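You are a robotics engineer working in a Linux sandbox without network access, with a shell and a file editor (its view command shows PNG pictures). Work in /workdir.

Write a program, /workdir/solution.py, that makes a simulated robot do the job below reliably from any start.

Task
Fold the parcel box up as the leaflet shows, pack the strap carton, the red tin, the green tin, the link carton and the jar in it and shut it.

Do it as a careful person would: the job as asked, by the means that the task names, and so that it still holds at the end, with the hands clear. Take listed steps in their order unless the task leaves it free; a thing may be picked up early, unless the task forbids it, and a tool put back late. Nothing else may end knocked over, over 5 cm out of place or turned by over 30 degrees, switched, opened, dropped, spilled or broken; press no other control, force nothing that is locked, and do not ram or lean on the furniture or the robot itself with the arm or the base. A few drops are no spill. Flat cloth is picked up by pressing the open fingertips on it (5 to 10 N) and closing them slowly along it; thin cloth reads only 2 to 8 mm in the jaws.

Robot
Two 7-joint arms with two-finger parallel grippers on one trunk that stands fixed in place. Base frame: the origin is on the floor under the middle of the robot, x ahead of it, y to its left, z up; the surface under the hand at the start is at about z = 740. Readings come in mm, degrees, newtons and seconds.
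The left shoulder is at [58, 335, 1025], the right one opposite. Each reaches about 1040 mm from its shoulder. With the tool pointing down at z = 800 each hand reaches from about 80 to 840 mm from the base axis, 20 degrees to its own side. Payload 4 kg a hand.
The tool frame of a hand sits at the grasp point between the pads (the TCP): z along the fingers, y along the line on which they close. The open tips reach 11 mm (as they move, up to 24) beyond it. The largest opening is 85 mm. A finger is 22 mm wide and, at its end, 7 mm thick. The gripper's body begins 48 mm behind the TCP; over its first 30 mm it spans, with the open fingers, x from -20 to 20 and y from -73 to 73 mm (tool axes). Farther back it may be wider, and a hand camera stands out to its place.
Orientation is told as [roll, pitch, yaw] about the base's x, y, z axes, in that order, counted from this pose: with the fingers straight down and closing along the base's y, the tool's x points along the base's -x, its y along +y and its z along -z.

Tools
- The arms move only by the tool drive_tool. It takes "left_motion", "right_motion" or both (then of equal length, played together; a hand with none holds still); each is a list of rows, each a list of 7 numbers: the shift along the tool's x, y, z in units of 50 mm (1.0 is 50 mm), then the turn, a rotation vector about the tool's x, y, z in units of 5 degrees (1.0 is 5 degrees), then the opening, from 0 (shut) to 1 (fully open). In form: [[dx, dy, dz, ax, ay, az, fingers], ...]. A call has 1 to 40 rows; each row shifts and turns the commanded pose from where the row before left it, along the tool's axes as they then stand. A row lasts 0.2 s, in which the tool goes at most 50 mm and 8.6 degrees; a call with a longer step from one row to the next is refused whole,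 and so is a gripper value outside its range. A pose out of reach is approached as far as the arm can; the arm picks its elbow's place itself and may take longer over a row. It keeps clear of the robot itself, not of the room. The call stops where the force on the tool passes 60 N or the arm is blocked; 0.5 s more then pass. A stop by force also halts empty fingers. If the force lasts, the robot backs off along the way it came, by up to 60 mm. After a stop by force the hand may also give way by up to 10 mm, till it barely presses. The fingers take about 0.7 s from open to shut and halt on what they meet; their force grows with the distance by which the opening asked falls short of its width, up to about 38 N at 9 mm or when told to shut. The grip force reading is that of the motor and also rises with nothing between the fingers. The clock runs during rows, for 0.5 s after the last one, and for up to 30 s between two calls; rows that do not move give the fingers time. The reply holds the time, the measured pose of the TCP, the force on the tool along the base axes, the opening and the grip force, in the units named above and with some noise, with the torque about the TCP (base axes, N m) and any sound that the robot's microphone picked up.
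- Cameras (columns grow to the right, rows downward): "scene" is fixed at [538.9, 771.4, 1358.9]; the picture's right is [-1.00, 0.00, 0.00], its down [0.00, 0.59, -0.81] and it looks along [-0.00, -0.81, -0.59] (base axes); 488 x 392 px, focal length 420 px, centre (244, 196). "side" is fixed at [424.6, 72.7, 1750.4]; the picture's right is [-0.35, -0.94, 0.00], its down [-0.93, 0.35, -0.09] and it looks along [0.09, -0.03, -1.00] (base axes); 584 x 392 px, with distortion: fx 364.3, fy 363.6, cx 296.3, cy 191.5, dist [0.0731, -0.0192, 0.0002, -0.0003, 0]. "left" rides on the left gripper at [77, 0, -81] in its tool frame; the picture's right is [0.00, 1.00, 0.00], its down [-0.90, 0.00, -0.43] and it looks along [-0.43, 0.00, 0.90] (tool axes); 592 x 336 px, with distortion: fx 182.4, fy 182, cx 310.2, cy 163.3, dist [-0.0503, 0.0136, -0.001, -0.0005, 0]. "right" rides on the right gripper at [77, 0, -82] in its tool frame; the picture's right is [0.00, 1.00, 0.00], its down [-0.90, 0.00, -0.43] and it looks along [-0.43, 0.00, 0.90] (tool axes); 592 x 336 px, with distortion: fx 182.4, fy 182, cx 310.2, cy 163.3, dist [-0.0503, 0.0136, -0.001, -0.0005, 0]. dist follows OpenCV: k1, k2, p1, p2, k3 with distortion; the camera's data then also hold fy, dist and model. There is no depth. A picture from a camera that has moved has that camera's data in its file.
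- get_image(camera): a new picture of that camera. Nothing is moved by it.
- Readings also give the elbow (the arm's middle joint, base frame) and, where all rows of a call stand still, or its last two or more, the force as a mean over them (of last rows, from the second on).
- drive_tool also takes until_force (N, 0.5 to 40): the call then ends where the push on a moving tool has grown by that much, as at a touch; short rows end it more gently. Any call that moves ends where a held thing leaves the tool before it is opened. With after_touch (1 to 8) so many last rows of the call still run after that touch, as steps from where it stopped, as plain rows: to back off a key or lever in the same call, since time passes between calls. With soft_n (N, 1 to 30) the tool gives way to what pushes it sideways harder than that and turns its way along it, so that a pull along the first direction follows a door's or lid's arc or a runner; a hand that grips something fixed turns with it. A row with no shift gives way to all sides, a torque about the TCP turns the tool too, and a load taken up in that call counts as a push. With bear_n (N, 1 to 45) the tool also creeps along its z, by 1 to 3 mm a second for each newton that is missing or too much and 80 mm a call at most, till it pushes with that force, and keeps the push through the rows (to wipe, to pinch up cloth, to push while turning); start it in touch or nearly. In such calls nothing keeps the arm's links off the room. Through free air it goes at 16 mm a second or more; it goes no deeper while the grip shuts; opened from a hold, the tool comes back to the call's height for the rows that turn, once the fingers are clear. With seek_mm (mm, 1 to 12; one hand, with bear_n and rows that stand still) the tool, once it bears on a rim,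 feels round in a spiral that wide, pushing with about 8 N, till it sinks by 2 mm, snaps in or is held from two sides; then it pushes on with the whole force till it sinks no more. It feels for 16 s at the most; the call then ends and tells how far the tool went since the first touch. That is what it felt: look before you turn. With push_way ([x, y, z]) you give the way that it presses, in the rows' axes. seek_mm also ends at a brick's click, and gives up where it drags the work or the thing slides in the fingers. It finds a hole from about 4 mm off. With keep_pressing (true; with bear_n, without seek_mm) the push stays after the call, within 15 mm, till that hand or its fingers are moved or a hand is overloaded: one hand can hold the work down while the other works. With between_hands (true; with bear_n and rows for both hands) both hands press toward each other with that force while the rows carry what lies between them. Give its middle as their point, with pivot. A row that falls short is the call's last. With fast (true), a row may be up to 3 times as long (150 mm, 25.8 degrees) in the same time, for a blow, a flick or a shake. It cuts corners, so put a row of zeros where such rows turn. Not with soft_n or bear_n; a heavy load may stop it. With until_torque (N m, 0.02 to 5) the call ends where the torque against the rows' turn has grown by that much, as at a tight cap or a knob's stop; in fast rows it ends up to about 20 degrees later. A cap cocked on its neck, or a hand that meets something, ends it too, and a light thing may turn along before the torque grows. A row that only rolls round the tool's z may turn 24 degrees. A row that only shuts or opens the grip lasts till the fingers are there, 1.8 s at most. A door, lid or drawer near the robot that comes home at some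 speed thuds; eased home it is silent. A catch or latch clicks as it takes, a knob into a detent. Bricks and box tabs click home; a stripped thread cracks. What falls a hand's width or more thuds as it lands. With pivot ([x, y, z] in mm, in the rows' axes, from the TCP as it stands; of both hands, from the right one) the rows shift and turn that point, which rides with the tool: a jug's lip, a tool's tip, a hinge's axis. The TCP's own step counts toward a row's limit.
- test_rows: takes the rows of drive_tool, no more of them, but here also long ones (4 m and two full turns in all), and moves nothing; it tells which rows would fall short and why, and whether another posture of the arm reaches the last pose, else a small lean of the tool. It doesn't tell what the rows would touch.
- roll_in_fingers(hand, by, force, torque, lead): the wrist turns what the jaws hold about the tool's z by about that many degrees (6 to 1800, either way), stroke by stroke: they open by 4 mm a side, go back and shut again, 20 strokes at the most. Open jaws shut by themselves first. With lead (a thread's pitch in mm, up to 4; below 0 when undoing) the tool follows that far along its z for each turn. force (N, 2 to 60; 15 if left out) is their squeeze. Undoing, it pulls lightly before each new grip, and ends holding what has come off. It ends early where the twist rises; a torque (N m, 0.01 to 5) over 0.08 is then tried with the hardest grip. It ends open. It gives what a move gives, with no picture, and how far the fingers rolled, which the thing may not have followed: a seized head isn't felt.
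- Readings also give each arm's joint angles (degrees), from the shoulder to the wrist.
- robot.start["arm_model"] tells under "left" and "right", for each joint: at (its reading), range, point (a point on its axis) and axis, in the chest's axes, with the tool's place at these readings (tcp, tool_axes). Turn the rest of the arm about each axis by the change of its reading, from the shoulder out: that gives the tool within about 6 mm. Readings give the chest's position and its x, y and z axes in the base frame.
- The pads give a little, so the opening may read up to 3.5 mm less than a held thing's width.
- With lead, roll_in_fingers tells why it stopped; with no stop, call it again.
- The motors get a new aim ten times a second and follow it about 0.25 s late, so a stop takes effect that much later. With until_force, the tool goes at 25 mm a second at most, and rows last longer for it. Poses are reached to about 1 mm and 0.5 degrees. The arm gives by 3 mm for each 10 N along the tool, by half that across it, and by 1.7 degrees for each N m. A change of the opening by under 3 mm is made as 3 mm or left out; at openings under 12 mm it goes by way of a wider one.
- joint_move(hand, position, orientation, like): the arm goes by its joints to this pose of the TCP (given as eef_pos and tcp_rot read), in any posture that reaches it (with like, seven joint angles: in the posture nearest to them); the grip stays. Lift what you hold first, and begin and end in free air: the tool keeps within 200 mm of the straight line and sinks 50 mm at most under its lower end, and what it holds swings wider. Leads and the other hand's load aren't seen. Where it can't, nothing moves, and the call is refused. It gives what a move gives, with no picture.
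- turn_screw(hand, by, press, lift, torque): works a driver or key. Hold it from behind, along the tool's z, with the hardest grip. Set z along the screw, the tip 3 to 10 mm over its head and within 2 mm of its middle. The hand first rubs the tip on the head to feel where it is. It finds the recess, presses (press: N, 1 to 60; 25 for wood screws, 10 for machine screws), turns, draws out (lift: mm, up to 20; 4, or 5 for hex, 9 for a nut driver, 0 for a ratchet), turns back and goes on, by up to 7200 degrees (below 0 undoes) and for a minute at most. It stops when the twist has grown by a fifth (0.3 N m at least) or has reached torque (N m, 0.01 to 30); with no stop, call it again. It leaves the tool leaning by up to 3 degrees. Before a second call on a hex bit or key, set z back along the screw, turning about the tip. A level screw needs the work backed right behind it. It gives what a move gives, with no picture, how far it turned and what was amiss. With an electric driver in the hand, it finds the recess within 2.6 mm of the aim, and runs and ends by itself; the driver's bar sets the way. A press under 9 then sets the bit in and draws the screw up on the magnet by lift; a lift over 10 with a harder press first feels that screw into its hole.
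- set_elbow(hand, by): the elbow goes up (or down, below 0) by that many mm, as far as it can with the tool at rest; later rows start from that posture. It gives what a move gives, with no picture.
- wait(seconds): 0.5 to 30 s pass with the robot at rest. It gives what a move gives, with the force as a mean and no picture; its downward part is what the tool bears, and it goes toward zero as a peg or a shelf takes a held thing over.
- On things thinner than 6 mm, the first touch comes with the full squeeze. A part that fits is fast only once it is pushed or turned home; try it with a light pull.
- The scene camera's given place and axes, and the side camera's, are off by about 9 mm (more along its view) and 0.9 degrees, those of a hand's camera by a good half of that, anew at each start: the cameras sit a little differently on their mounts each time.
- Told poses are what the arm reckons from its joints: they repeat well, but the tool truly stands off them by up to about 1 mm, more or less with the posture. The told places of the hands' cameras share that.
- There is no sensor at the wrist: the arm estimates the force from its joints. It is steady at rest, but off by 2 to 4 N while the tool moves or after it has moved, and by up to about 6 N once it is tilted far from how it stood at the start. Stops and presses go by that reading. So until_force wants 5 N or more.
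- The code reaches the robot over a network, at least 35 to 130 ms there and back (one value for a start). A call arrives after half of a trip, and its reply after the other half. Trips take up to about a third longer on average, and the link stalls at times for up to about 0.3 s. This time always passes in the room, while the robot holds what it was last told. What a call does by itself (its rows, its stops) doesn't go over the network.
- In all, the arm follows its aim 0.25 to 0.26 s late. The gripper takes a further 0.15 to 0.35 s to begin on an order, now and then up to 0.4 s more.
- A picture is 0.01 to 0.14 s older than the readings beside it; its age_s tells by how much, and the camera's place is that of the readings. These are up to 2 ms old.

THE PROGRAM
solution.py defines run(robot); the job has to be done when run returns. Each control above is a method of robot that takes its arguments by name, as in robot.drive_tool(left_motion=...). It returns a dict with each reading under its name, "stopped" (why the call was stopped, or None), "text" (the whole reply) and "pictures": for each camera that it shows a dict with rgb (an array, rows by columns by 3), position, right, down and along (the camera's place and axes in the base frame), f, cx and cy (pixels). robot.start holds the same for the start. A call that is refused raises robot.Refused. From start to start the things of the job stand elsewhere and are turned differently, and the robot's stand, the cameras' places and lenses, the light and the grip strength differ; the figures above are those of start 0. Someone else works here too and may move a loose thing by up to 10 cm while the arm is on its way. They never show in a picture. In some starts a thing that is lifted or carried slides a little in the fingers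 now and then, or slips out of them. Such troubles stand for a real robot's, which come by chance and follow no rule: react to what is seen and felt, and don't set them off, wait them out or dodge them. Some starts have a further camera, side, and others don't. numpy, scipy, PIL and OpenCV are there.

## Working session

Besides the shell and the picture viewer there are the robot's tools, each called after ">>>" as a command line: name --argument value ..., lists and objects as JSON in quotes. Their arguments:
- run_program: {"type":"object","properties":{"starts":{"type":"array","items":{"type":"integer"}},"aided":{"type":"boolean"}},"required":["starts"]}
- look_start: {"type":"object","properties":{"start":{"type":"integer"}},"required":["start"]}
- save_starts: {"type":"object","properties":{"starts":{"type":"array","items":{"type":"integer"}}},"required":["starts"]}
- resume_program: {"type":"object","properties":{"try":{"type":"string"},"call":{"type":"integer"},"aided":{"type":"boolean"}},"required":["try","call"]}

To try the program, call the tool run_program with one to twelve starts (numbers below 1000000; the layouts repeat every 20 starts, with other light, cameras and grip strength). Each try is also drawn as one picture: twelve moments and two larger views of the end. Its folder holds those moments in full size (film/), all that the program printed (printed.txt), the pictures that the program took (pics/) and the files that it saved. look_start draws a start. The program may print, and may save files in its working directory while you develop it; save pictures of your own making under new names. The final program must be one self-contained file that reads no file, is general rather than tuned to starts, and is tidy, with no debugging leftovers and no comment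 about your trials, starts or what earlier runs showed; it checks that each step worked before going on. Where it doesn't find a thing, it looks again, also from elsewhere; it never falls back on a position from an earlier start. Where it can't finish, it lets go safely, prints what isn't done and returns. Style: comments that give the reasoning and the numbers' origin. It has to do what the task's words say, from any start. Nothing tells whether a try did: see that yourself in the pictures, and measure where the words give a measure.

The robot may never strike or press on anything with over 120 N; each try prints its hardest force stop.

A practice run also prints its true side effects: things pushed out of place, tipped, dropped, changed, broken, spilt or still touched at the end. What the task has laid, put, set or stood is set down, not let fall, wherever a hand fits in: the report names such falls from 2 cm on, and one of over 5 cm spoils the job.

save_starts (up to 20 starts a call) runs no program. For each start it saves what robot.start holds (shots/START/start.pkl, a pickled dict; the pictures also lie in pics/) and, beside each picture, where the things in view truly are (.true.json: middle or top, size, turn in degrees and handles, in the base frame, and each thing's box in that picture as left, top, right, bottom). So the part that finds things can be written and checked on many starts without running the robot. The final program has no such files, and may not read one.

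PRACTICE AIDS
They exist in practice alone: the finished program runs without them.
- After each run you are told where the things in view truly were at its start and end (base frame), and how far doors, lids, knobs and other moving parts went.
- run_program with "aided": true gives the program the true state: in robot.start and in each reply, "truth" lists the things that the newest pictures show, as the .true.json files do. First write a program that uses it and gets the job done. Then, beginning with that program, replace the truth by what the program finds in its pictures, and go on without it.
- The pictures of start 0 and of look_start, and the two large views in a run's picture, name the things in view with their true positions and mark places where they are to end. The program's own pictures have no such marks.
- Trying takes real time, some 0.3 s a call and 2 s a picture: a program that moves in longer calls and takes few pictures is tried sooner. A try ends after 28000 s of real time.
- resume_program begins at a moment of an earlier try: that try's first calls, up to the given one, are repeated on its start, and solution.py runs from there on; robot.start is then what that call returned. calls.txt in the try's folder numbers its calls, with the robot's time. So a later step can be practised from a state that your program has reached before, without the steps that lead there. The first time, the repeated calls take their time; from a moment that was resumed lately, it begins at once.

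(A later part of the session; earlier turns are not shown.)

```bash
cd /workdir/w; wc -l p/*.py; cat p/a_model.py; cat p/c_rig.py
```

```text
  144 p/a_model.py
  218 p/b_vision.py
  136 p/c_rig.py
  164 p/d_job.py
  370 p/e_fold.py
 1032 total
"""Fold the parcel box, pack the five things and shut the lid.

One hand holds the light card down while the other bends a panel with its shut fingertips.
The hand cameras are calibrated on the flat blank; after that a model of the card, fitted to
its outline against the table, tells where the box is and how far each crease stands.
Units: mm, degrees, newtons.
"""
import cv2
import numpy as np
from scipy.ndimage import map_coordinates
from scipy.spatial.transform import Rotation

X, Y, Z = np.eye(3)
HANDS = ("left", "right")
OTHER = {"left": "right", "right": "left"}
SIGN = {"left": 1, "right": -1}          # the sign of y on a hand's own side


class Hitch(Exception):
    """A step did not go as it should."""


def sind(a):
    return np.sin(np.radians(a))


def cosd(a):
    return np.cos(np.radians(a))


def wrap(a):
    return (a + 180.0) % 360.0 - 180.0


def heading(v):
    return float(np.degrees(np.arctan2(v[1], v[0])))


def level(a):
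    """The horizontal unit vector of a heading."""
    return np.array([cosd(a), sind(a), 0.0])


def turned(axis, a):
    return Rotation.from_rotvec(np.radians(a) * np.asarray(axis, float)).as_matrix()


# ---------------------------------------------------------------------------------------------
# The card. Box frame: origin under the middle of the base, x along the long side, y toward the
# lid. The figures are the blank's cutting pattern, as measured in hand camera pictures.
# ---------------------------------------------------------------------------------------------
CARD = 3.0                               # thickness; the creases lie at half of it
WALL = 43.0                              # from crease to edge or crease, for all four walls
SIDE_X, EAR_Y, BASE_Y = 106.5, 65.7, 69.0
WING_X, FLAP_Y, TUCK = 102.0, 240.0, 35.0    # TUCK: the depth of the wings and the flap
LID = FLAP_Y - BASE_Y - WALL
FRONT_EDGE = -159.7


def _pattern():
    """name: (parent, a point of its crease, the way from the crease to its edge, outline)."""
    def whole(half):
        return half + [(-x, y) for x, y in half[::-1]]
    cut = {
        "base": (None, (0, 0), (0, 1), whole([(SIDE_X, -BASE_Y), (SIDE_X, BASE_Y)])),
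        "front": ("base", (0, -BASE_Y), (0, -1), whole([(108, -112), (108, -BASE_Y)])),
        "top": ("front", (0, -112), (0, -1), whole([(104, -119), (104, -112)])),
        "inner": ("top", (0, -119), (0, -1), whole([(100.7, FRONT_EDGE), (103.7, -119)])),
        "back": ("base", (0, BASE_Y), (0, 1), whole([(SIDE_X, BASE_Y), (SIDE_X, 112)])),
        "lid": ("back", (0, 112), (0, 1), whole([(WING_X, 112), (WING_X, FLAP_Y)])),
        "flap": ("lid", (0, FLAP_Y), (0, 1), whole([(96.5, FLAP_Y), (85.5, 275.3)])),
    }
    for s in (-1, 1):
        for name, parent, crease, way, outline in (
            ("side", "base", (SIDE_X, 0), (1, 0), [(SIDE_X, -66), (149.5, -66), (149.5, 66), (SIDE_X, 66)]),
            ("front ear", ("side", s), (0, -EAR_Y), (0, -1),
             [(110, -66), (147.7, -66), (147.7, -100.5), (138, -120.8), (110, -120.8)]),
            ("back ear", ("side", s), (0, EAR_Y), (0, 1),
             [(110, 66), (147.7, 66), (147.7, 97), (137.5, 116.5), (110, 116.5)]),
            ("wing", "lid", (WING_X, 0), (1, 0),
             [(WING_X, 119), (108, 120.2), (113.8, 123.4), (123.3, 132.8), (130.5, 143.5), (137, 158),
              (137, 221), (WING_X, 235)]),
            ("tab", "inner", (0, 0), (0, -1), [(41, FRONT_EDGE), (76, FRONT_EDGE), (76, -162.7), (41, -162.7)]),
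        ):
            cut[name, s] = (parent, (s * crease[0], crease[1]), (s * way[0], way[1]),
                            [(s * x, y) for x, y in outline])
    return cut


PATTERN = _pattern()


def _rim():
    """Points every 5 mm along all outlines: their panel, place and the edge's direction."""
    panel, place, along = [], [], []
    for i, (_, _, _, outline) in enumerate(PATTERN.values()):
        for a, b in zip(np.array(outline, float), np.roll(outline, -1, 0)):
            length = np.linalg.norm(b - a)
            for t in np.arange(3.5, length - 3, 5.0):
                panel.append(i)
                place.append([*(a + (b - a) * t / length), 0])
                along.append([*(b - a) / length, 0])
    return np.array(panel), np.array(place), np.array(along)


RIM_PANEL, RIM_PLACE, RIM_ALONG = _rim()


class Box:
    """Where the card lies, and the angle of each crease (0 is flat, 90 is square)."""

    def __init__(self, origin, yaw, angles=()):
        self.origin, self.yaw, self.angles = np.array(origin, float), float(yaw), dict(angles)

    def but(self, angles=(), shift=(0, 0), turn=0.0):
        return Box(self.origin + [*shift[:2], 0], self.yaw + turn, {**self.angles, **dict(angles)})

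    def world(self, point):
        return self.origin + np.asarray(point, float) @ turned(Z, self.yaw).T

    def local(self, point):
        return (np.asarray(point, float) - self.origin) @ turned(Z, self.yaw)

    def panels(self):
        """For each panel the turn and shift that take its flat place to its true one."""
        placed = {None: (turned(Z, self.yaw), self.origin)}
        for name, (parent, crease, way, _) in PATTERN.items():
            R, t = placed[parent]
            if self.angles.get(name):
                fold = turned((way[1], -way[0], 0), self.angles[name])
                pivot = np.array([*crease, CARD / 2])
                R, t = R @ fold, t + R @ (pivot - fold @ pivot)
            placed[name] = (R, t)
        return [placed[name] for name in PATTERN]

    def solids(self):
        """The corners of each panel, on both of its faces."""
        return [np.array([(x, y, z) for x, y in outline for z in (0, CARD)]) @ R.T + t
                for (R, t), (_, _, _, outline) in zip(self.panels(), PATTERN.values())]

    def carry(self, panel, flat, shift=1):
        """Points of the flat blank, each on its panel, in the base frame (directions: shift=0)."""
        R, t = (np.array(part) for part in zip(*self.panels()))
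        return np.einsum("nij,nj->ni", R[panel], flat) + shift * t[panel]


# ---------------------------------------------------------------------------------------------
# The arms.
# ---------------------------------------------------------------------------------------------
DOWN = np.diag([-1.0, 1.0, -1.0])        # the tool's axes at roll, pitch and yaw 0
STROKE = 85.3                            # the jaws' largest opening
CAMERA_OUT, CAMERA_UP = 77.0, 105.0      # the hand camera, from the shut fingertips
WRIST = 309.5                            # from the TCP back to the wrist, by the arm model
NEAREST, FARTHEST = 262.0, 712.0         # shoulder to wrist; the elbow's ends are at 243 and 735


def tip_length(gap):
    """How far the fingertips lie beyond the TCP: they swing on links, from 24 mm shut to 11 open."""
    return 24.1 - 0.535 * (65.9 - np.sqrt(66.6 ** 2 - (9.6 + gap / 2) ** 2))


class Pose:
    """A hand by the middle of its fingertips, the heading of its camera, its lean and its gap.

    lean is a horizontal vector: the way in which the tool's top leans, and by how many degrees.
    """

    def __init__(self, tip, camera, lean=(0, 0, 0), gap=0.0):
        self.tip, self.camera, self.gap = np.array(tip, float), float(camera), float(gap)
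        self.lean = np.array([lean[0], lean[1], 0.0])
        self.axes = turned(np.cross(Z, self.lean), 1.0) @ turned(Z, camera + 180) @ DOWN
        self.tcp = self.tip - self.axes[:, 2] * tip_length(self.gap)

    @classmethod
    def of(cls, tcp, axes, gap):
        up = -axes[:, 2]
        lean = level(heading(up)) * np.degrees(np.arccos(np.clip(up[2], -1, 1)))
        camera = heading(turned(np.cross(Z, lean), -1.0) @ axes[:, 0])
        return cls(tcp - up * tip_length(gap), camera, lean, gap)

    def but(self, shift=(0, 0, 0), z=None, **changes):
        tip = self.tip + shift
        if z is not None:
            tip[2] = z
        return Pose(**{"tip": tip, "camera": self.camera, "lean": self.lean, "gap": self.gap, **changes})

    @property
    def wrist(self):
        return self.tcp - self.axes[:, 2] * WRIST


class Rig:
    """Turns way points into rows. It keeps the commanded poses, since rows count from those."""

    def __init__(self, robot):
        self.robot, self.last, self.heard = robot, robot.start, ""
        chest, axes = np.array(self.last["chest position"]), np.array(self.last["chest axes"])
        self.shoulder = {h: chest + np.array(self.last["arm_model"][h]["point"][1]) @ axes for h in HANDS}
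        self.aim = {h: self.pose(h, min(self.gap(h), STROKE)) for h in HANDS}

    def gap(self, hand):
        return max(float(self.last[hand + "_finger_gap"]), 0.0)

    def pose(self, hand, gap=None):
        """The measured pose, with the tips where they are at the given gap (else the one asked)."""
        axes = Rotation.from_euler("xyz", self.last[hand + "_tcp_rot"], degrees=True).as_matrix() @ DOWN
        return Pose.of(np.array(self.last[hand + "_eef_pos"], float), axes, self.aim[hand].gap if gap is None else gap)

    def force(self, hand):
        return np.array(self.last.get(hand + "_mean force", self.last[hand + "_ft_force"]), float)

    def span(self, hand, pose):
        return float(np.linalg.norm(pose.wrist - self.shoulder[hand]))

    def wait(self, seconds):
        self.last = self.robot.wait(seconds=seconds)

    def drive(self, ways, step=40.0, still=0, **options):
        """Takes each hand through its way points, in rows of at most step mm and 8 degrees.

        A stop or a pose out of reach raises Hitch, except for a stop that the options ask for.
        """
        rows, ends = {h: [] for h in ways}, {h: [] for h in ways}
        now = {h: self.aim[h] for h in ways}
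        for goals in zip(*ways.values()):
            goals = dict(zip(ways, goals))
            turns = {h: Rotation.from_matrix(now[h].axes.T @ goals[h].axes).as_rotvec(degrees=True) for h in ways}
            count = max(int(max(np.linalg.norm(goals[h].tcp - now[h].tcp) / step, np.linalg.norm(turns[h]) / 8)) + 1
                        for h in ways)
            for h in ways:
                for k in range(count):
                    axes = now[h].axes @ turned(turns[h], k / count)
                    shift = (goals[h].tcp - now[h].tcp) @ axes / count
                    rows[h].append([*map(float, shift / 50), *map(float, turns[h] / count / 5),
                                    float(np.clip(goals[h].gap / STROKE, 0, 1))])
            now = goals
        for h in ways:
            rows[h] += [[0.0] * 6 + rows[h][-1][6:]] * still
        for first in range(0, len(rows[h]), 40):
            part = {h: rows[h][first:first + 40] for h in ways}
            self.last = self.robot.drive_tool(**{h + "_motion": part[h] for h in ways}, **options)
            self.heard += str(self.last.get("heard", ""))
            trouble = self.last["stopped"] or ("out of reach" in self.last["text"] and "a pose is out of reach")
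            if trouble:
                # The robot then counts on from where the hand is.
                for h in ways:
                    self.aim[h] = self.pose(h, part[h][-1][6] * STROKE)
                if "until_force" in options and self.last["stopped"]:
                    return
                raise Hitch(trouble)
        self.aim.update(now)

    def move(self, hand, *way, **options):
        self.drive({hand: way}, **options)

    def free_move(self, hand, *way, **options):
        """A move of an empty hand. The robot may halt it once, taking what it touched for a load."""
        try:
            self.move(hand, *way, **options)
        except Hitch as hitch:
            if "left the tool" not in str(hitch):
                raise
            self.move(hand, *way, **options)

    def route(self, hand, goal, height):
        """Way points up to a height, then over to above the goal.

        The wrist's roll ends where the camera would face the arm's own elbow, so the hand turns
        the way round that doesn't pass there.
        """
        start = self.aim[hand]
        roll = -SIGN[hand] * self.last[hand + "_joint angles"][6]
        arm = [heading(pose.wrist - self.shoulder[hand]) - 8 * SIGN[hand] for pose in (start, goal)]
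        first = arm[0] + roll + wrap(start.camera - arm[0] - roll)
        last = arm[1] + wrap(goal.camera - arm[1])
        start, goal = start.but(z=max(start.tip[2], height)), goal.but(z=max(goal.tip[2], height))
        count = int(abs(last - first) / 60) + 1
        return [start] + [Pose(start.tip + (goal.tip - start.tip) * t, first + (last - first) * t,
                               start.lean + (goal.lean - start.lean) * t, goal.gap)
                          for t in np.arange(1, count + 1) / count]
```

```bash
cd /workdir/w; cat p/e_fold.py
```

```text
# ---------------------------------------------------------------------------------------------
# Folding.
# ---------------------------------------------------------------------------------------------
# A crease that is held at an angle for 6 s comes to rest at 0.6 of it.
SETTLE, KEEP = 6.5, 0.6
HALF_X, HALF_Y = 11.0, 7.0               # the shut fingertips' half size along the tool's x and y
STIFFNESS = 3.0                          # N for each mm that the tool is asked into a thing


def lowest(pose):
    """How far the fingertips' lowest corner lies under their middle."""
    return HALF_X * abs(pose.axes[2, 0]) + (HALF_Y + pose.gap / 2) * abs(pose.axes[2, 1])


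def standing(pose):
    """The pose raised so that its lowest corner is where its middle was."""
    return pose.but(Z * lowest(pose))


class Folder(Eyes):
    """The steps of the leaflet."""

    def attempt(self, what, step, *arguments):
        """Runs a step until it reports that it worked; between tries the hands come clear."""
        for number in range(TRIES):
            try:
                if step(*arguments, number):
                    return
            except (Hitch, self.rig.robot.Refused) as hitch:
                print(f"{what}: {hitch}")
            self.withdraw()
        raise Hitch(f"{what} did not work")

    def withdraw(self, hands=HANDS):
        """Takes hands up off the work and parks them."""
        for hand in hands:
            if self.rig.aim[hand].tip[2] < self.table + self.ceiling:
                here = self.rig.pose(hand)
                self.rig.free_move(hand, here.but(-15 * here.axes[:, 2]), step=8)
            self.park(hand)

    def hold(self, hand, pose, force, bias=(0, 0, 0)):
        """Sets a hand on the card and presses. bias loads it against the push that is to come."""
        pose = standing(pose)
        self.travel(hand, pose.but(Z * 5))
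        self.rig.move(hand, pose.but(-Z * 0.7 * force / STIFFNESS), pose.but(bias - Z * force / STIFFNESS),
                      step=3, still=2)
        if self.rig.force(hand)[2] < 0.4 * force:
            raise Hitch("the holding hand found nothing to press on")

    def reaching_lean(self, frame, x, y):
        """The least lean toward its own side with which a hand reaches a spot on the table."""
        return next((tilt for tilt in range(0, 22, 2)
                     if self.rig.span(frame.hand, frame.pose(x, y, 0, 0, (tilt, 0))) < FARTHEST), 22)

    def pusher(self, frame, crease, outward, lean=0.0):
        """Poses of the shut fingers by where their face is: how far out from a crease, and how high.

        The fingers lean in by 1.5 degrees, so that it is the pushing face that meets the table.
        """
        camera = 0 if outward % 180 else frame.ahead

        def at(out, z):
            x, y, _ = np.array([*crease, 0]) + level(outward) * (out + HALF_Y)
            return standing(frame.pose(x, y, z, camera, (1.5, outward + 180), (lean, 0)))
        return at

    def bite(self, hand, at, depth, preload):
        """Sets the fingers on the table and presses them against a flat panel's edge.

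        No finger gets under 3 mm card, but friction lifts an edge that is pressed with about 20 N.
        """
        self.travel(hand, at(depth + 7, 6))
        self.rig.move(hand, at(depth + 5, -2.5), step=3, still=1)
        self.rig.move(hand, at(depth - preload, -2.5), step=4, still=1)

    def lift_panel(self, hand, at, depth, preload):
        """Lifts a flat panel by its edge to about 50 degrees; it springs back to about 25."""
        self.bite(hand, at, depth, preload)
        self.rig.move(hand, *[at(depth * cosd(a) - preload * (1 - a / 150), 0.3 + (depth - 7) * sind(a) + min(a / 3, 2))
                              for a in range(4, 49, 4)], step=4.5)
        self.rig.move(hand, at(depth - 8, depth), at(depth + 8, 0.7 * depth), step=12)

    def bend_panel(self, hand, at, depth, angle):
        """Gets under a panel that stands off the table, bends it to an angle and lets it set."""
        arm, scale = 0.72 * depth, depth / WALL
        self.rig.move(hand, at(depth + 8, 5), step=12)
        self.rig.move(hand, at(depth - 2, 6), at(30.5 * scale, 17 * scale), at(15.5 * scale, 25 * scale),
                      *[at(arm * cosd(a) - 1.5 * sind(a), 1.5 + arm * sind(a) + 1.5 * cosd(a))
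                        for a in np.linspace(90, angle, 6)], step=4.5)
        self.rig.wait(SETTLE)
        self.rig.move(hand, at(0, depth), at(20, depth + 15), step=10)

    def crease(self, frame, name, at, depth, preload, rest, lowest_rest):
        """Folds a side, a wing or the flap, with the other hand holding, until it rests well."""
        angle = rest / KEEP
        for _ in range(TRIES):
            if self.box.angles.get(name, 0) < 15:
                self.lift_panel(frame.hand, at, depth, preload)
            else:
                self.travel(frame.hand, at(depth + 8, depth))
            self.bend_panel(frame.hand, at, depth, angle)
            self.box.angles[name] = rest
            self.locate(frame.hand, {name: (0, 120)}, frame.local(at(25, 0).tip)[:2], 270)
            if self.box.angles[name] >= lowest_rest:
                return True
            if np.linalg.norm(self.box.origin - frame.box.origin) > 4:
                return False                         # the hands must be placed afresh
            if self.box.angles[name] > 0.7 * rest:
                angle = min(angle + (rest - self.box.angles[name]) / KEEP, 168)
            preload += 3
        return False

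    def freest(self, frame, spots):
        """The first of some spots for the fingers that has room around it, else the one with most."""
        room = self.room.clearance([frame.point(*spot) for spot in spots])
        return spots[int(np.argmax(np.minimum(room, 30)))]

    def hold_across(self, frame, x, y, bias=0.0):
        """The other hand presses with two fingertips, so that the card can't turn, leaning out of the way."""
        self.hold(frame.other, frame.pose(x, y, CARD, 0, (25, 180), gap=51), 40, bias * level(frame.way(0)))

    def fold_side(self, side, number):
        name = ("side", side)
        self.withdraw([Frame(self.box, side).other])
        self.locate(Frame(self.box, side).hand, {name: (0, 120)} if number else {}, (60, 30))
        frame = Frame(self.box, side)
        _, y = self.freest(frame, [(165, y) for y in (0, -15, 15, -30, 30, -45, 45)])
        self.travel(frame.hand, frame.pose(175, y, 130, frame.ahead))
        self.hold_across(frame, -45, y)
        return self.crease(frame, name, self.pusher(frame, (SIDE_X, y), 0), WALL, 13 + 2 * number, 90, 83)

    def fold_ears(self, side, number):
        """The ears stand upright on the side; a finger sweeps each of them round, inward."""
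        frame = Frame(self.box, side)
        names = {-1: ("front ear", side), 1: ("back ear", side)}
        if self.rig.force(frame.other)[2] < 15:
            self.withdraw([frame.other])
            self.locate(frame.hand, {name: (-30, 120) for name in names.values()}, (60, 0))
            frame = Frame(self.box, side)
            self.travel(frame.hand, frame.pose(175, 0, 130, frame.ahead))
            self.hold_across(frame, -45, 0)
        for end, name in names.items():
            if self.box.angles.get(name, 0) > 75:
                continue

            def at(a, z=24.0):
                along, behind = np.array([-sind(a), end * cosd(a)]), np.array([cosd(a), end * sind(a)])
                x, y = [SIDE_X, end * EAR_Y] + 33 * along + (np.abs(behind) @ [HALF_Y, HALF_X] + CARD / 2) * behind
                return frame.pose(x, y, z, frame.ahead)
            self.travel(frame.hand, at(-35, 60), 70)
            self.rig.move(frame.hand, *[at(a) for a in range(-35, 146, 10)], step=9)
            self.rig.wait(SETTLE)
            self.rig.move(frame.hand, *[at(a) for a in range(130, 69, -15)], at(70, 70), step=12)
            self.box.angles[name] = 87
        self.locate(frame.hand, {name: (-30, 120) for name in names.values()}, (70, 0), 250)
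        return min(self.box.angles[name] for name in names.values()) > 65

    def plan_slide(self, ideal, spots, supported):
        """The best place near the ideal x to which the box slides without touching anything.

        spots need room for the fingers there, and the supported points must be on the table.
        """
        box, room = self.box, self.room
        rim = box.carry(RIM_PANEL, RIM_PLACE)
        rim = box.local(rim[rim[:, 2] < self.table + 30][::3])
        askew = wrap(2 * (box.yaw + 90)) / 2
        options = []
        for turn in np.linspace(0, -askew, 1 + int(abs(askew) / 4)):
            for dx in range(-200, 201, 10):
                for dy in range(-140, 141, 20):
                    goal = box.but(shift=(dx, dy), turn=turn)
                    cost = (abs(goal.origin[0] - ideal) + 0.5 * abs(goal.origin[1]) + 3 * abs(askew + turn)
                            + 0.15 * np.hypot(dx, dy) + 20 * bool(dx or dy or turn)
                            + 6 * max(0, 5 - room.inside(goal.world(supported)).min())
                            + 10 * max(0, 30 - room.clearance(goal.world(spots)).min()))
                    options.append((cost, dx, dy, turn))
        # What already lies close to the card may stay so, but mustn't come closer.
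        least = np.minimum(room.clearance(box.world(rim)) - 2, 8)
        for _, dx, dy, turn in sorted(options):
            way = [box.but(shift=(dx * t, dy * t), turn=turn * t).world(rim) for t in np.linspace(1, 0, 12, False)]
            if all(np.all(room.clearance(points) >= least) for points in way):
                return box.but(shift=(dx, dy), turn=turn)
        return box

    def map_room(self):
        """Looks to both sides of the box for what stands there now."""
        views = []
        for hand in HANDS:
            self.withdraw([OTHER[hand]])
            views += [self.look(hand, self.box.world((0, 50, 0)) + Y * SIGN[hand] * out, camera * SIGN[hand], 380)
                      for out, camera in ((150, -90), (40, 0))]
        box, share = self.read(views, {})
        if share > 0.55:
            self.box = box
        self.room = Room(views, self.box)

    def slide(self, ideal, spots, supported, number):
        """Takes the box by a side wall and slides it to where the next steps are in reach."""
        self.map_room()
        goal = self.plan_slide(ideal(self.room.edge(0)), np.array(spots, float), np.array(supported, float))
        start, turn = self.box, goal.yaw - self.box.yaw
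        if np.linalg.norm(goal.origin - start.origin) < 5 and abs(turn) < 2:
            return True
        hand = "left" if start.origin[1] + goal.origin[1] > 0 else "right"
        self.withdraw([OTHER[hand]])

        def grip(t, z=22.0, gap=0.0):
            frame = Frame.of(start.but(shift=(goal.origin - start.origin) * t, turn=turn * t), hand)
            return frame.pose(SIDE_X, 10, z, frame.ahead, gap=gap)
        self.travel(hand, grip(0, 60, 36))
        self.rig.move(hand, grip(0, gap=36), step=12)
        self.rig.move(hand, grip(0), still=4)
        self.rig.move(hand, *[grip(t) for t in np.linspace(0.2, 1, 5)], step=10, still=1)
        self.rig.move(hand, grip(1, gap=30), still=4)
        self.box = goal
        self.locate(hand)
        return np.linalg.norm(self.box.origin - goal.origin) < 20 or number > 0

    def fold_front(self, number):
        """Rolls the front wall, its top and the inner wall over the ears and presses the tabs home."""
        hand = "left" if self.box.world((0, -120, 0))[1] > 0 else "right"
        self.withdraw([OTHER[hand]])
        self.locate(hand, {}, (0, -20))
        frame = Frame.of(self.box, hand)
        lean = self.reaching_lean(frame, 0, -180)
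        at = self.pusher(frame, (0, -BASE_Y), 270, lean)
        self.travel(hand, at(105, 130))
        self.hold(frame.other, frame.pose(-15, 52, CARD, -30, (30, 150)), 40, -10 * level(frame.way(90)))
        # A first lift creases the card, so that its edge stands off the table.
        self.bite(hand, at, -FRONT_EDGE - BASE_Y, 15 + 2 * number)
        self.rig.move(hand, at(75, 12), at(71, 26), at(65, 34), step=4)
        self.rig.move(hand, at(89, 30), at(100, 15), at(98, 0), step=8)
        # The edge then rides on the fingers' face, over the top and down inside.
        self.rig.move(hand, *[at(88 * cosd(a) - 7, 88 * sind(a) - 4.5 - a / 40) for a in np.linspace(4, 75, 13)],
                      at(-3, 82), at(-21, 79), at(-37, 65), step=5)

        def behind(y, z, back, aside):
            """Inside the box it is the fingers' other face that meets the inner wall."""
            return standing(frame.pose(0, y + HALF_Y, z, 0, (back, 90), (max(aside, lean), 0)))
        self.rig.move(hand, behind(-37, 46, 1.5, 0), behind(-34, 30, 4, 0), behind(-36, 20, 8, 12), step=4.5)
        # The other hand leaves the base and squeezes both walls together.
        here = self.rig.aim[frame.other]
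        self.rig.free_move(frame.other, here.but(8 * level(frame.way(90)) - 14 * here.axes[:, 2]), step=20)
        self.rig.free_move(frame.other, here.but(-60 * level(frame.way(0)) + 120 * Z))

        def pinch(y, z, gap):
            return frame.pose(-62, y, z, 180, (12, 180), gap=gap)
        self.travel(frame.other, pinch(-55, 50, 68))
        self.rig.move(frame.other, pinch(-55, 11, 68), step=10)
        self.rig.move(frame.other, pinch(-56, 11, 38), pinch(-58, 11, 26), pinch(-62, 11, 13), pinch(-65, 11, 0),
                      step=1, still=3)
        self.rig.free_move(hand, behind(-20, 80, 8, 12), frame.pose(120, -20, 130, 0), step=15)
        self.rig.move(frame.other, pinch(-65, 3, 0), step=2, still=2)
        self.rig.move(frame.other, pinch(-65, 8, 0), step=4, still=1)
        self.rig.move(frame.other, pinch(-65, 8, 51), still=5)
        self.rig.free_move(frame.other, pinch(-60, 110, 51))
        self.box.angles.update(front=90, top=90, inner=90)
        self.withdraw([frame.other])
        self.locate(hand, {}, (0, 20))
        frame = Frame.of(self.box, hand)
        self.rig.heard = ""
        self.hold(hand, frame.pose(0, -64.5, 46, 0), 36)
        self.rig.free_move(hand, frame.pose(0, -64.5, 90, 0), step=15)
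        return "click" in self.rig.heard

    def fold_wing(self, side, number):
        name = ("wing", side)
        self.withdraw([Frame(self.box, side).other])
        self.locate(Frame(self.box, side).hand, {name: (0, 120)} if number else {}, (60, 120))
        frame = Frame(self.box, side)
        _, y = self.freest(frame, [(153, y) for y in (189, 178, 200, 168, 210)])
        self.travel(frame.hand, frame.pose(165, y, 130, frame.ahead))
        self.hold_across(frame, -30, y, 5)
        return self.crease(frame, name, self.pusher(frame, (WING_X, y), 0), TUCK, 13 + 2 * number, 90, 84)

    def lid_frame(self):
        """The frame of the hand that is nearer to the flap, and where along the flap it works."""
        frame = Frame.of(self.box, "left" if self.box.world((0, FLAP_Y, 0))[1] > 0 else "right")
        x = next((x for x in (0, 20, 40) if not self.reaching_lean(frame, x, 292)), 55)
        return frame, x, self.reaching_lean(frame, x, 292)

    def fold_flap(self, number):
        """The flap is left short of square: its spring against the front wall keeps the lid shut."""
        frame, x, _ = self.lid_frame()
        self.withdraw([frame.other])
        self.locate(frame.hand, {"flap": (0, 120)} if number else {}, (x, 150))
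        frame, x, lean = self.lid_frame()
        at = self.pusher(frame, (x, FLAP_Y), 90, lean)
        self.travel(frame.hand, at(TUCK + 7, 130))
        self.hold(frame.other, frame.pose(x, 150, CARD, 180, (22, 270)), 42, 4 * level(frame.way(90)))
        return self.crease(frame, "flap", at, TUCK, 18 + 2 * number, 67, 58)

    def hold_corner(self, frame):
        """The other hand presses on a front corner, where the lid and its wings pass it."""
        self.hold(frame.other, frame.pose(-110, -61, 42.5, 180, (20, 180)), 28)

    @staticmethod
    def on_lid(back, lid, out=LID):
        """y and z of the point on the lid's outer face that lies out mm from its crease."""
        both = back + lid
        return (BASE_Y + WALL * cosd(back) + out * cosd(both) + CARD / 2 * sind(both),
                CARD / 2 + WALL * sind(back) + out * sind(both) - CARD / 2 * cosd(both))

    def swing_lid(self, frame, x, lean, lid):
        """Pushes the back wall upright and the lid on to an angle, lets both set and eases off."""
        def at(y, z):
            # The camera's side of the fingers is straight for 70 mm, so the lid's edge slides along it.
            return frame.pose(x, y + HALF_X, z, 90, (1.5, 270), (lean, 0))
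        now = self.box.angles["back"], self.box.angles["lid"]
        y, z = self.on_lid(*now)
        self.travel(frame.hand, at(min(y + 28, 252), max(z - 40, 8)))
        # The fingers rise faster than the lid's edge: friction then pulls the lid straight, not crooked.
        way = [at(y, z - below) for back, below in zip(np.linspace(now[0], 90, 7), np.linspace(36, 10, 7))
               for y, z in [self.on_lid(back, now[1] + 6)] if z - below > 8]
        over = [at(*self.on_lid(90, a, 116)) for a in (25, 45, lid) if now[1] + 10 < a <= lid]
        self.rig.move(frame.hand, *way, *over, step=8)
        self.rig.wait(SETTLE)
        self.box.angles.update(back=KEEP * 90, lid=KEEP * lid)
        away = [at(*self.on_lid(back, KEEP * lid, 116)) for back in (85, 70, 55, 42)]
        self.rig.move(frame.hand, *over[-2::-1], *away, away[-1].but(z=self.table + self.ceiling), step=10)

    def raise_back(self, number):
        """Lifts the lid by its flap, which creases the back wall, then pushes that wall upright."""
        doubts = {"back": (0, 90), "lid": (-9, 60)}
        frame, x, _ = self.lid_frame()
        self.withdraw([frame.other])
        self.locate(frame.hand, doubts if number else {}, (x, 100), 360)
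        frame, x, lean = self.lid_frame()
        self.hold_corner(frame)
        self.ceiling = 215.0
        if self.box.angles.get("back", 0) < 12:
            def pinch(a, gap, out=0.0, up=0.0):
                y, z = self.on_lid(a, 0)
                return frame.pose(x, y + out, z + 14 + up, 0, (a / 3, 270), (lean, 0), gap=gap)
            self.travel(frame.hand, pinch(0, 46, 4, 40))
            self.rig.move(frame.hand, pinch(0, 46, 4), step=12)
            self.rig.move(frame.hand, pinch(0, 0), still=4)
            self.rig.move(frame.hand, *[pinch(a, 0) for a in range(5, 46, 5)], step=10)
            self.rig.wait(SETTLE)
            self.rig.move(frame.hand, *[pinch(a, 0) for a in (38, 31, 24)], step=10)
            self.rig.move(frame.hand, pinch(24, 46), still=4)
            self.rig.free_move(frame.hand, pinch(24, 46, 4, 60), step=15)
            self.box.angles.update(back=22, lid=0)
            self.locate(frame.hand, doubts, (90, 120), 360)
            if self.box.angles["back"] < 8:
                return False
        self.swing_lid(Frame.of(self.box, frame.hand), x, lean, 0)
        self.withdraw([frame.other])
        self.locate(frame.hand, doubts, (40, 40), 380)
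        return self.box.angles["back"] > 35

    def fold(self):
        for side in SIDES:
            self.attempt("folding a side", self.fold_side, side)
        for side in SIDES[::-1]:
            self.attempt("folding two ears", self.fold_ears, side)
        facing = sind(self.box.yaw) < 0              # the front wall is toward the robot
        self.attempt("sliding the box", self.slide, lambda edge: 440 if facing else 490, [(0, -178, 0)],
                     [(x, y, 0) for x in (-80, 80) for y in (FRONT_EDGE, 110)])
        self.attempt("folding the front", self.fold_front)
        self.attempt("sliding the box", self.slide, lambda edge: 410 if facing else 560,
                     [(-153, 189, 0), (153, 189, 0), (-40, 292, 0), (40, 292, 0)],
                     [(x, y, 0) for x in (-100, 100) for y in (-72, 275)])
        for side in SIDES:
            self.attempt("folding a wing", self.fold_wing, side)
        self.attempt("folding the flap", self.fold_flap)
        self.attempt("raising the back wall", self.raise_back)
```

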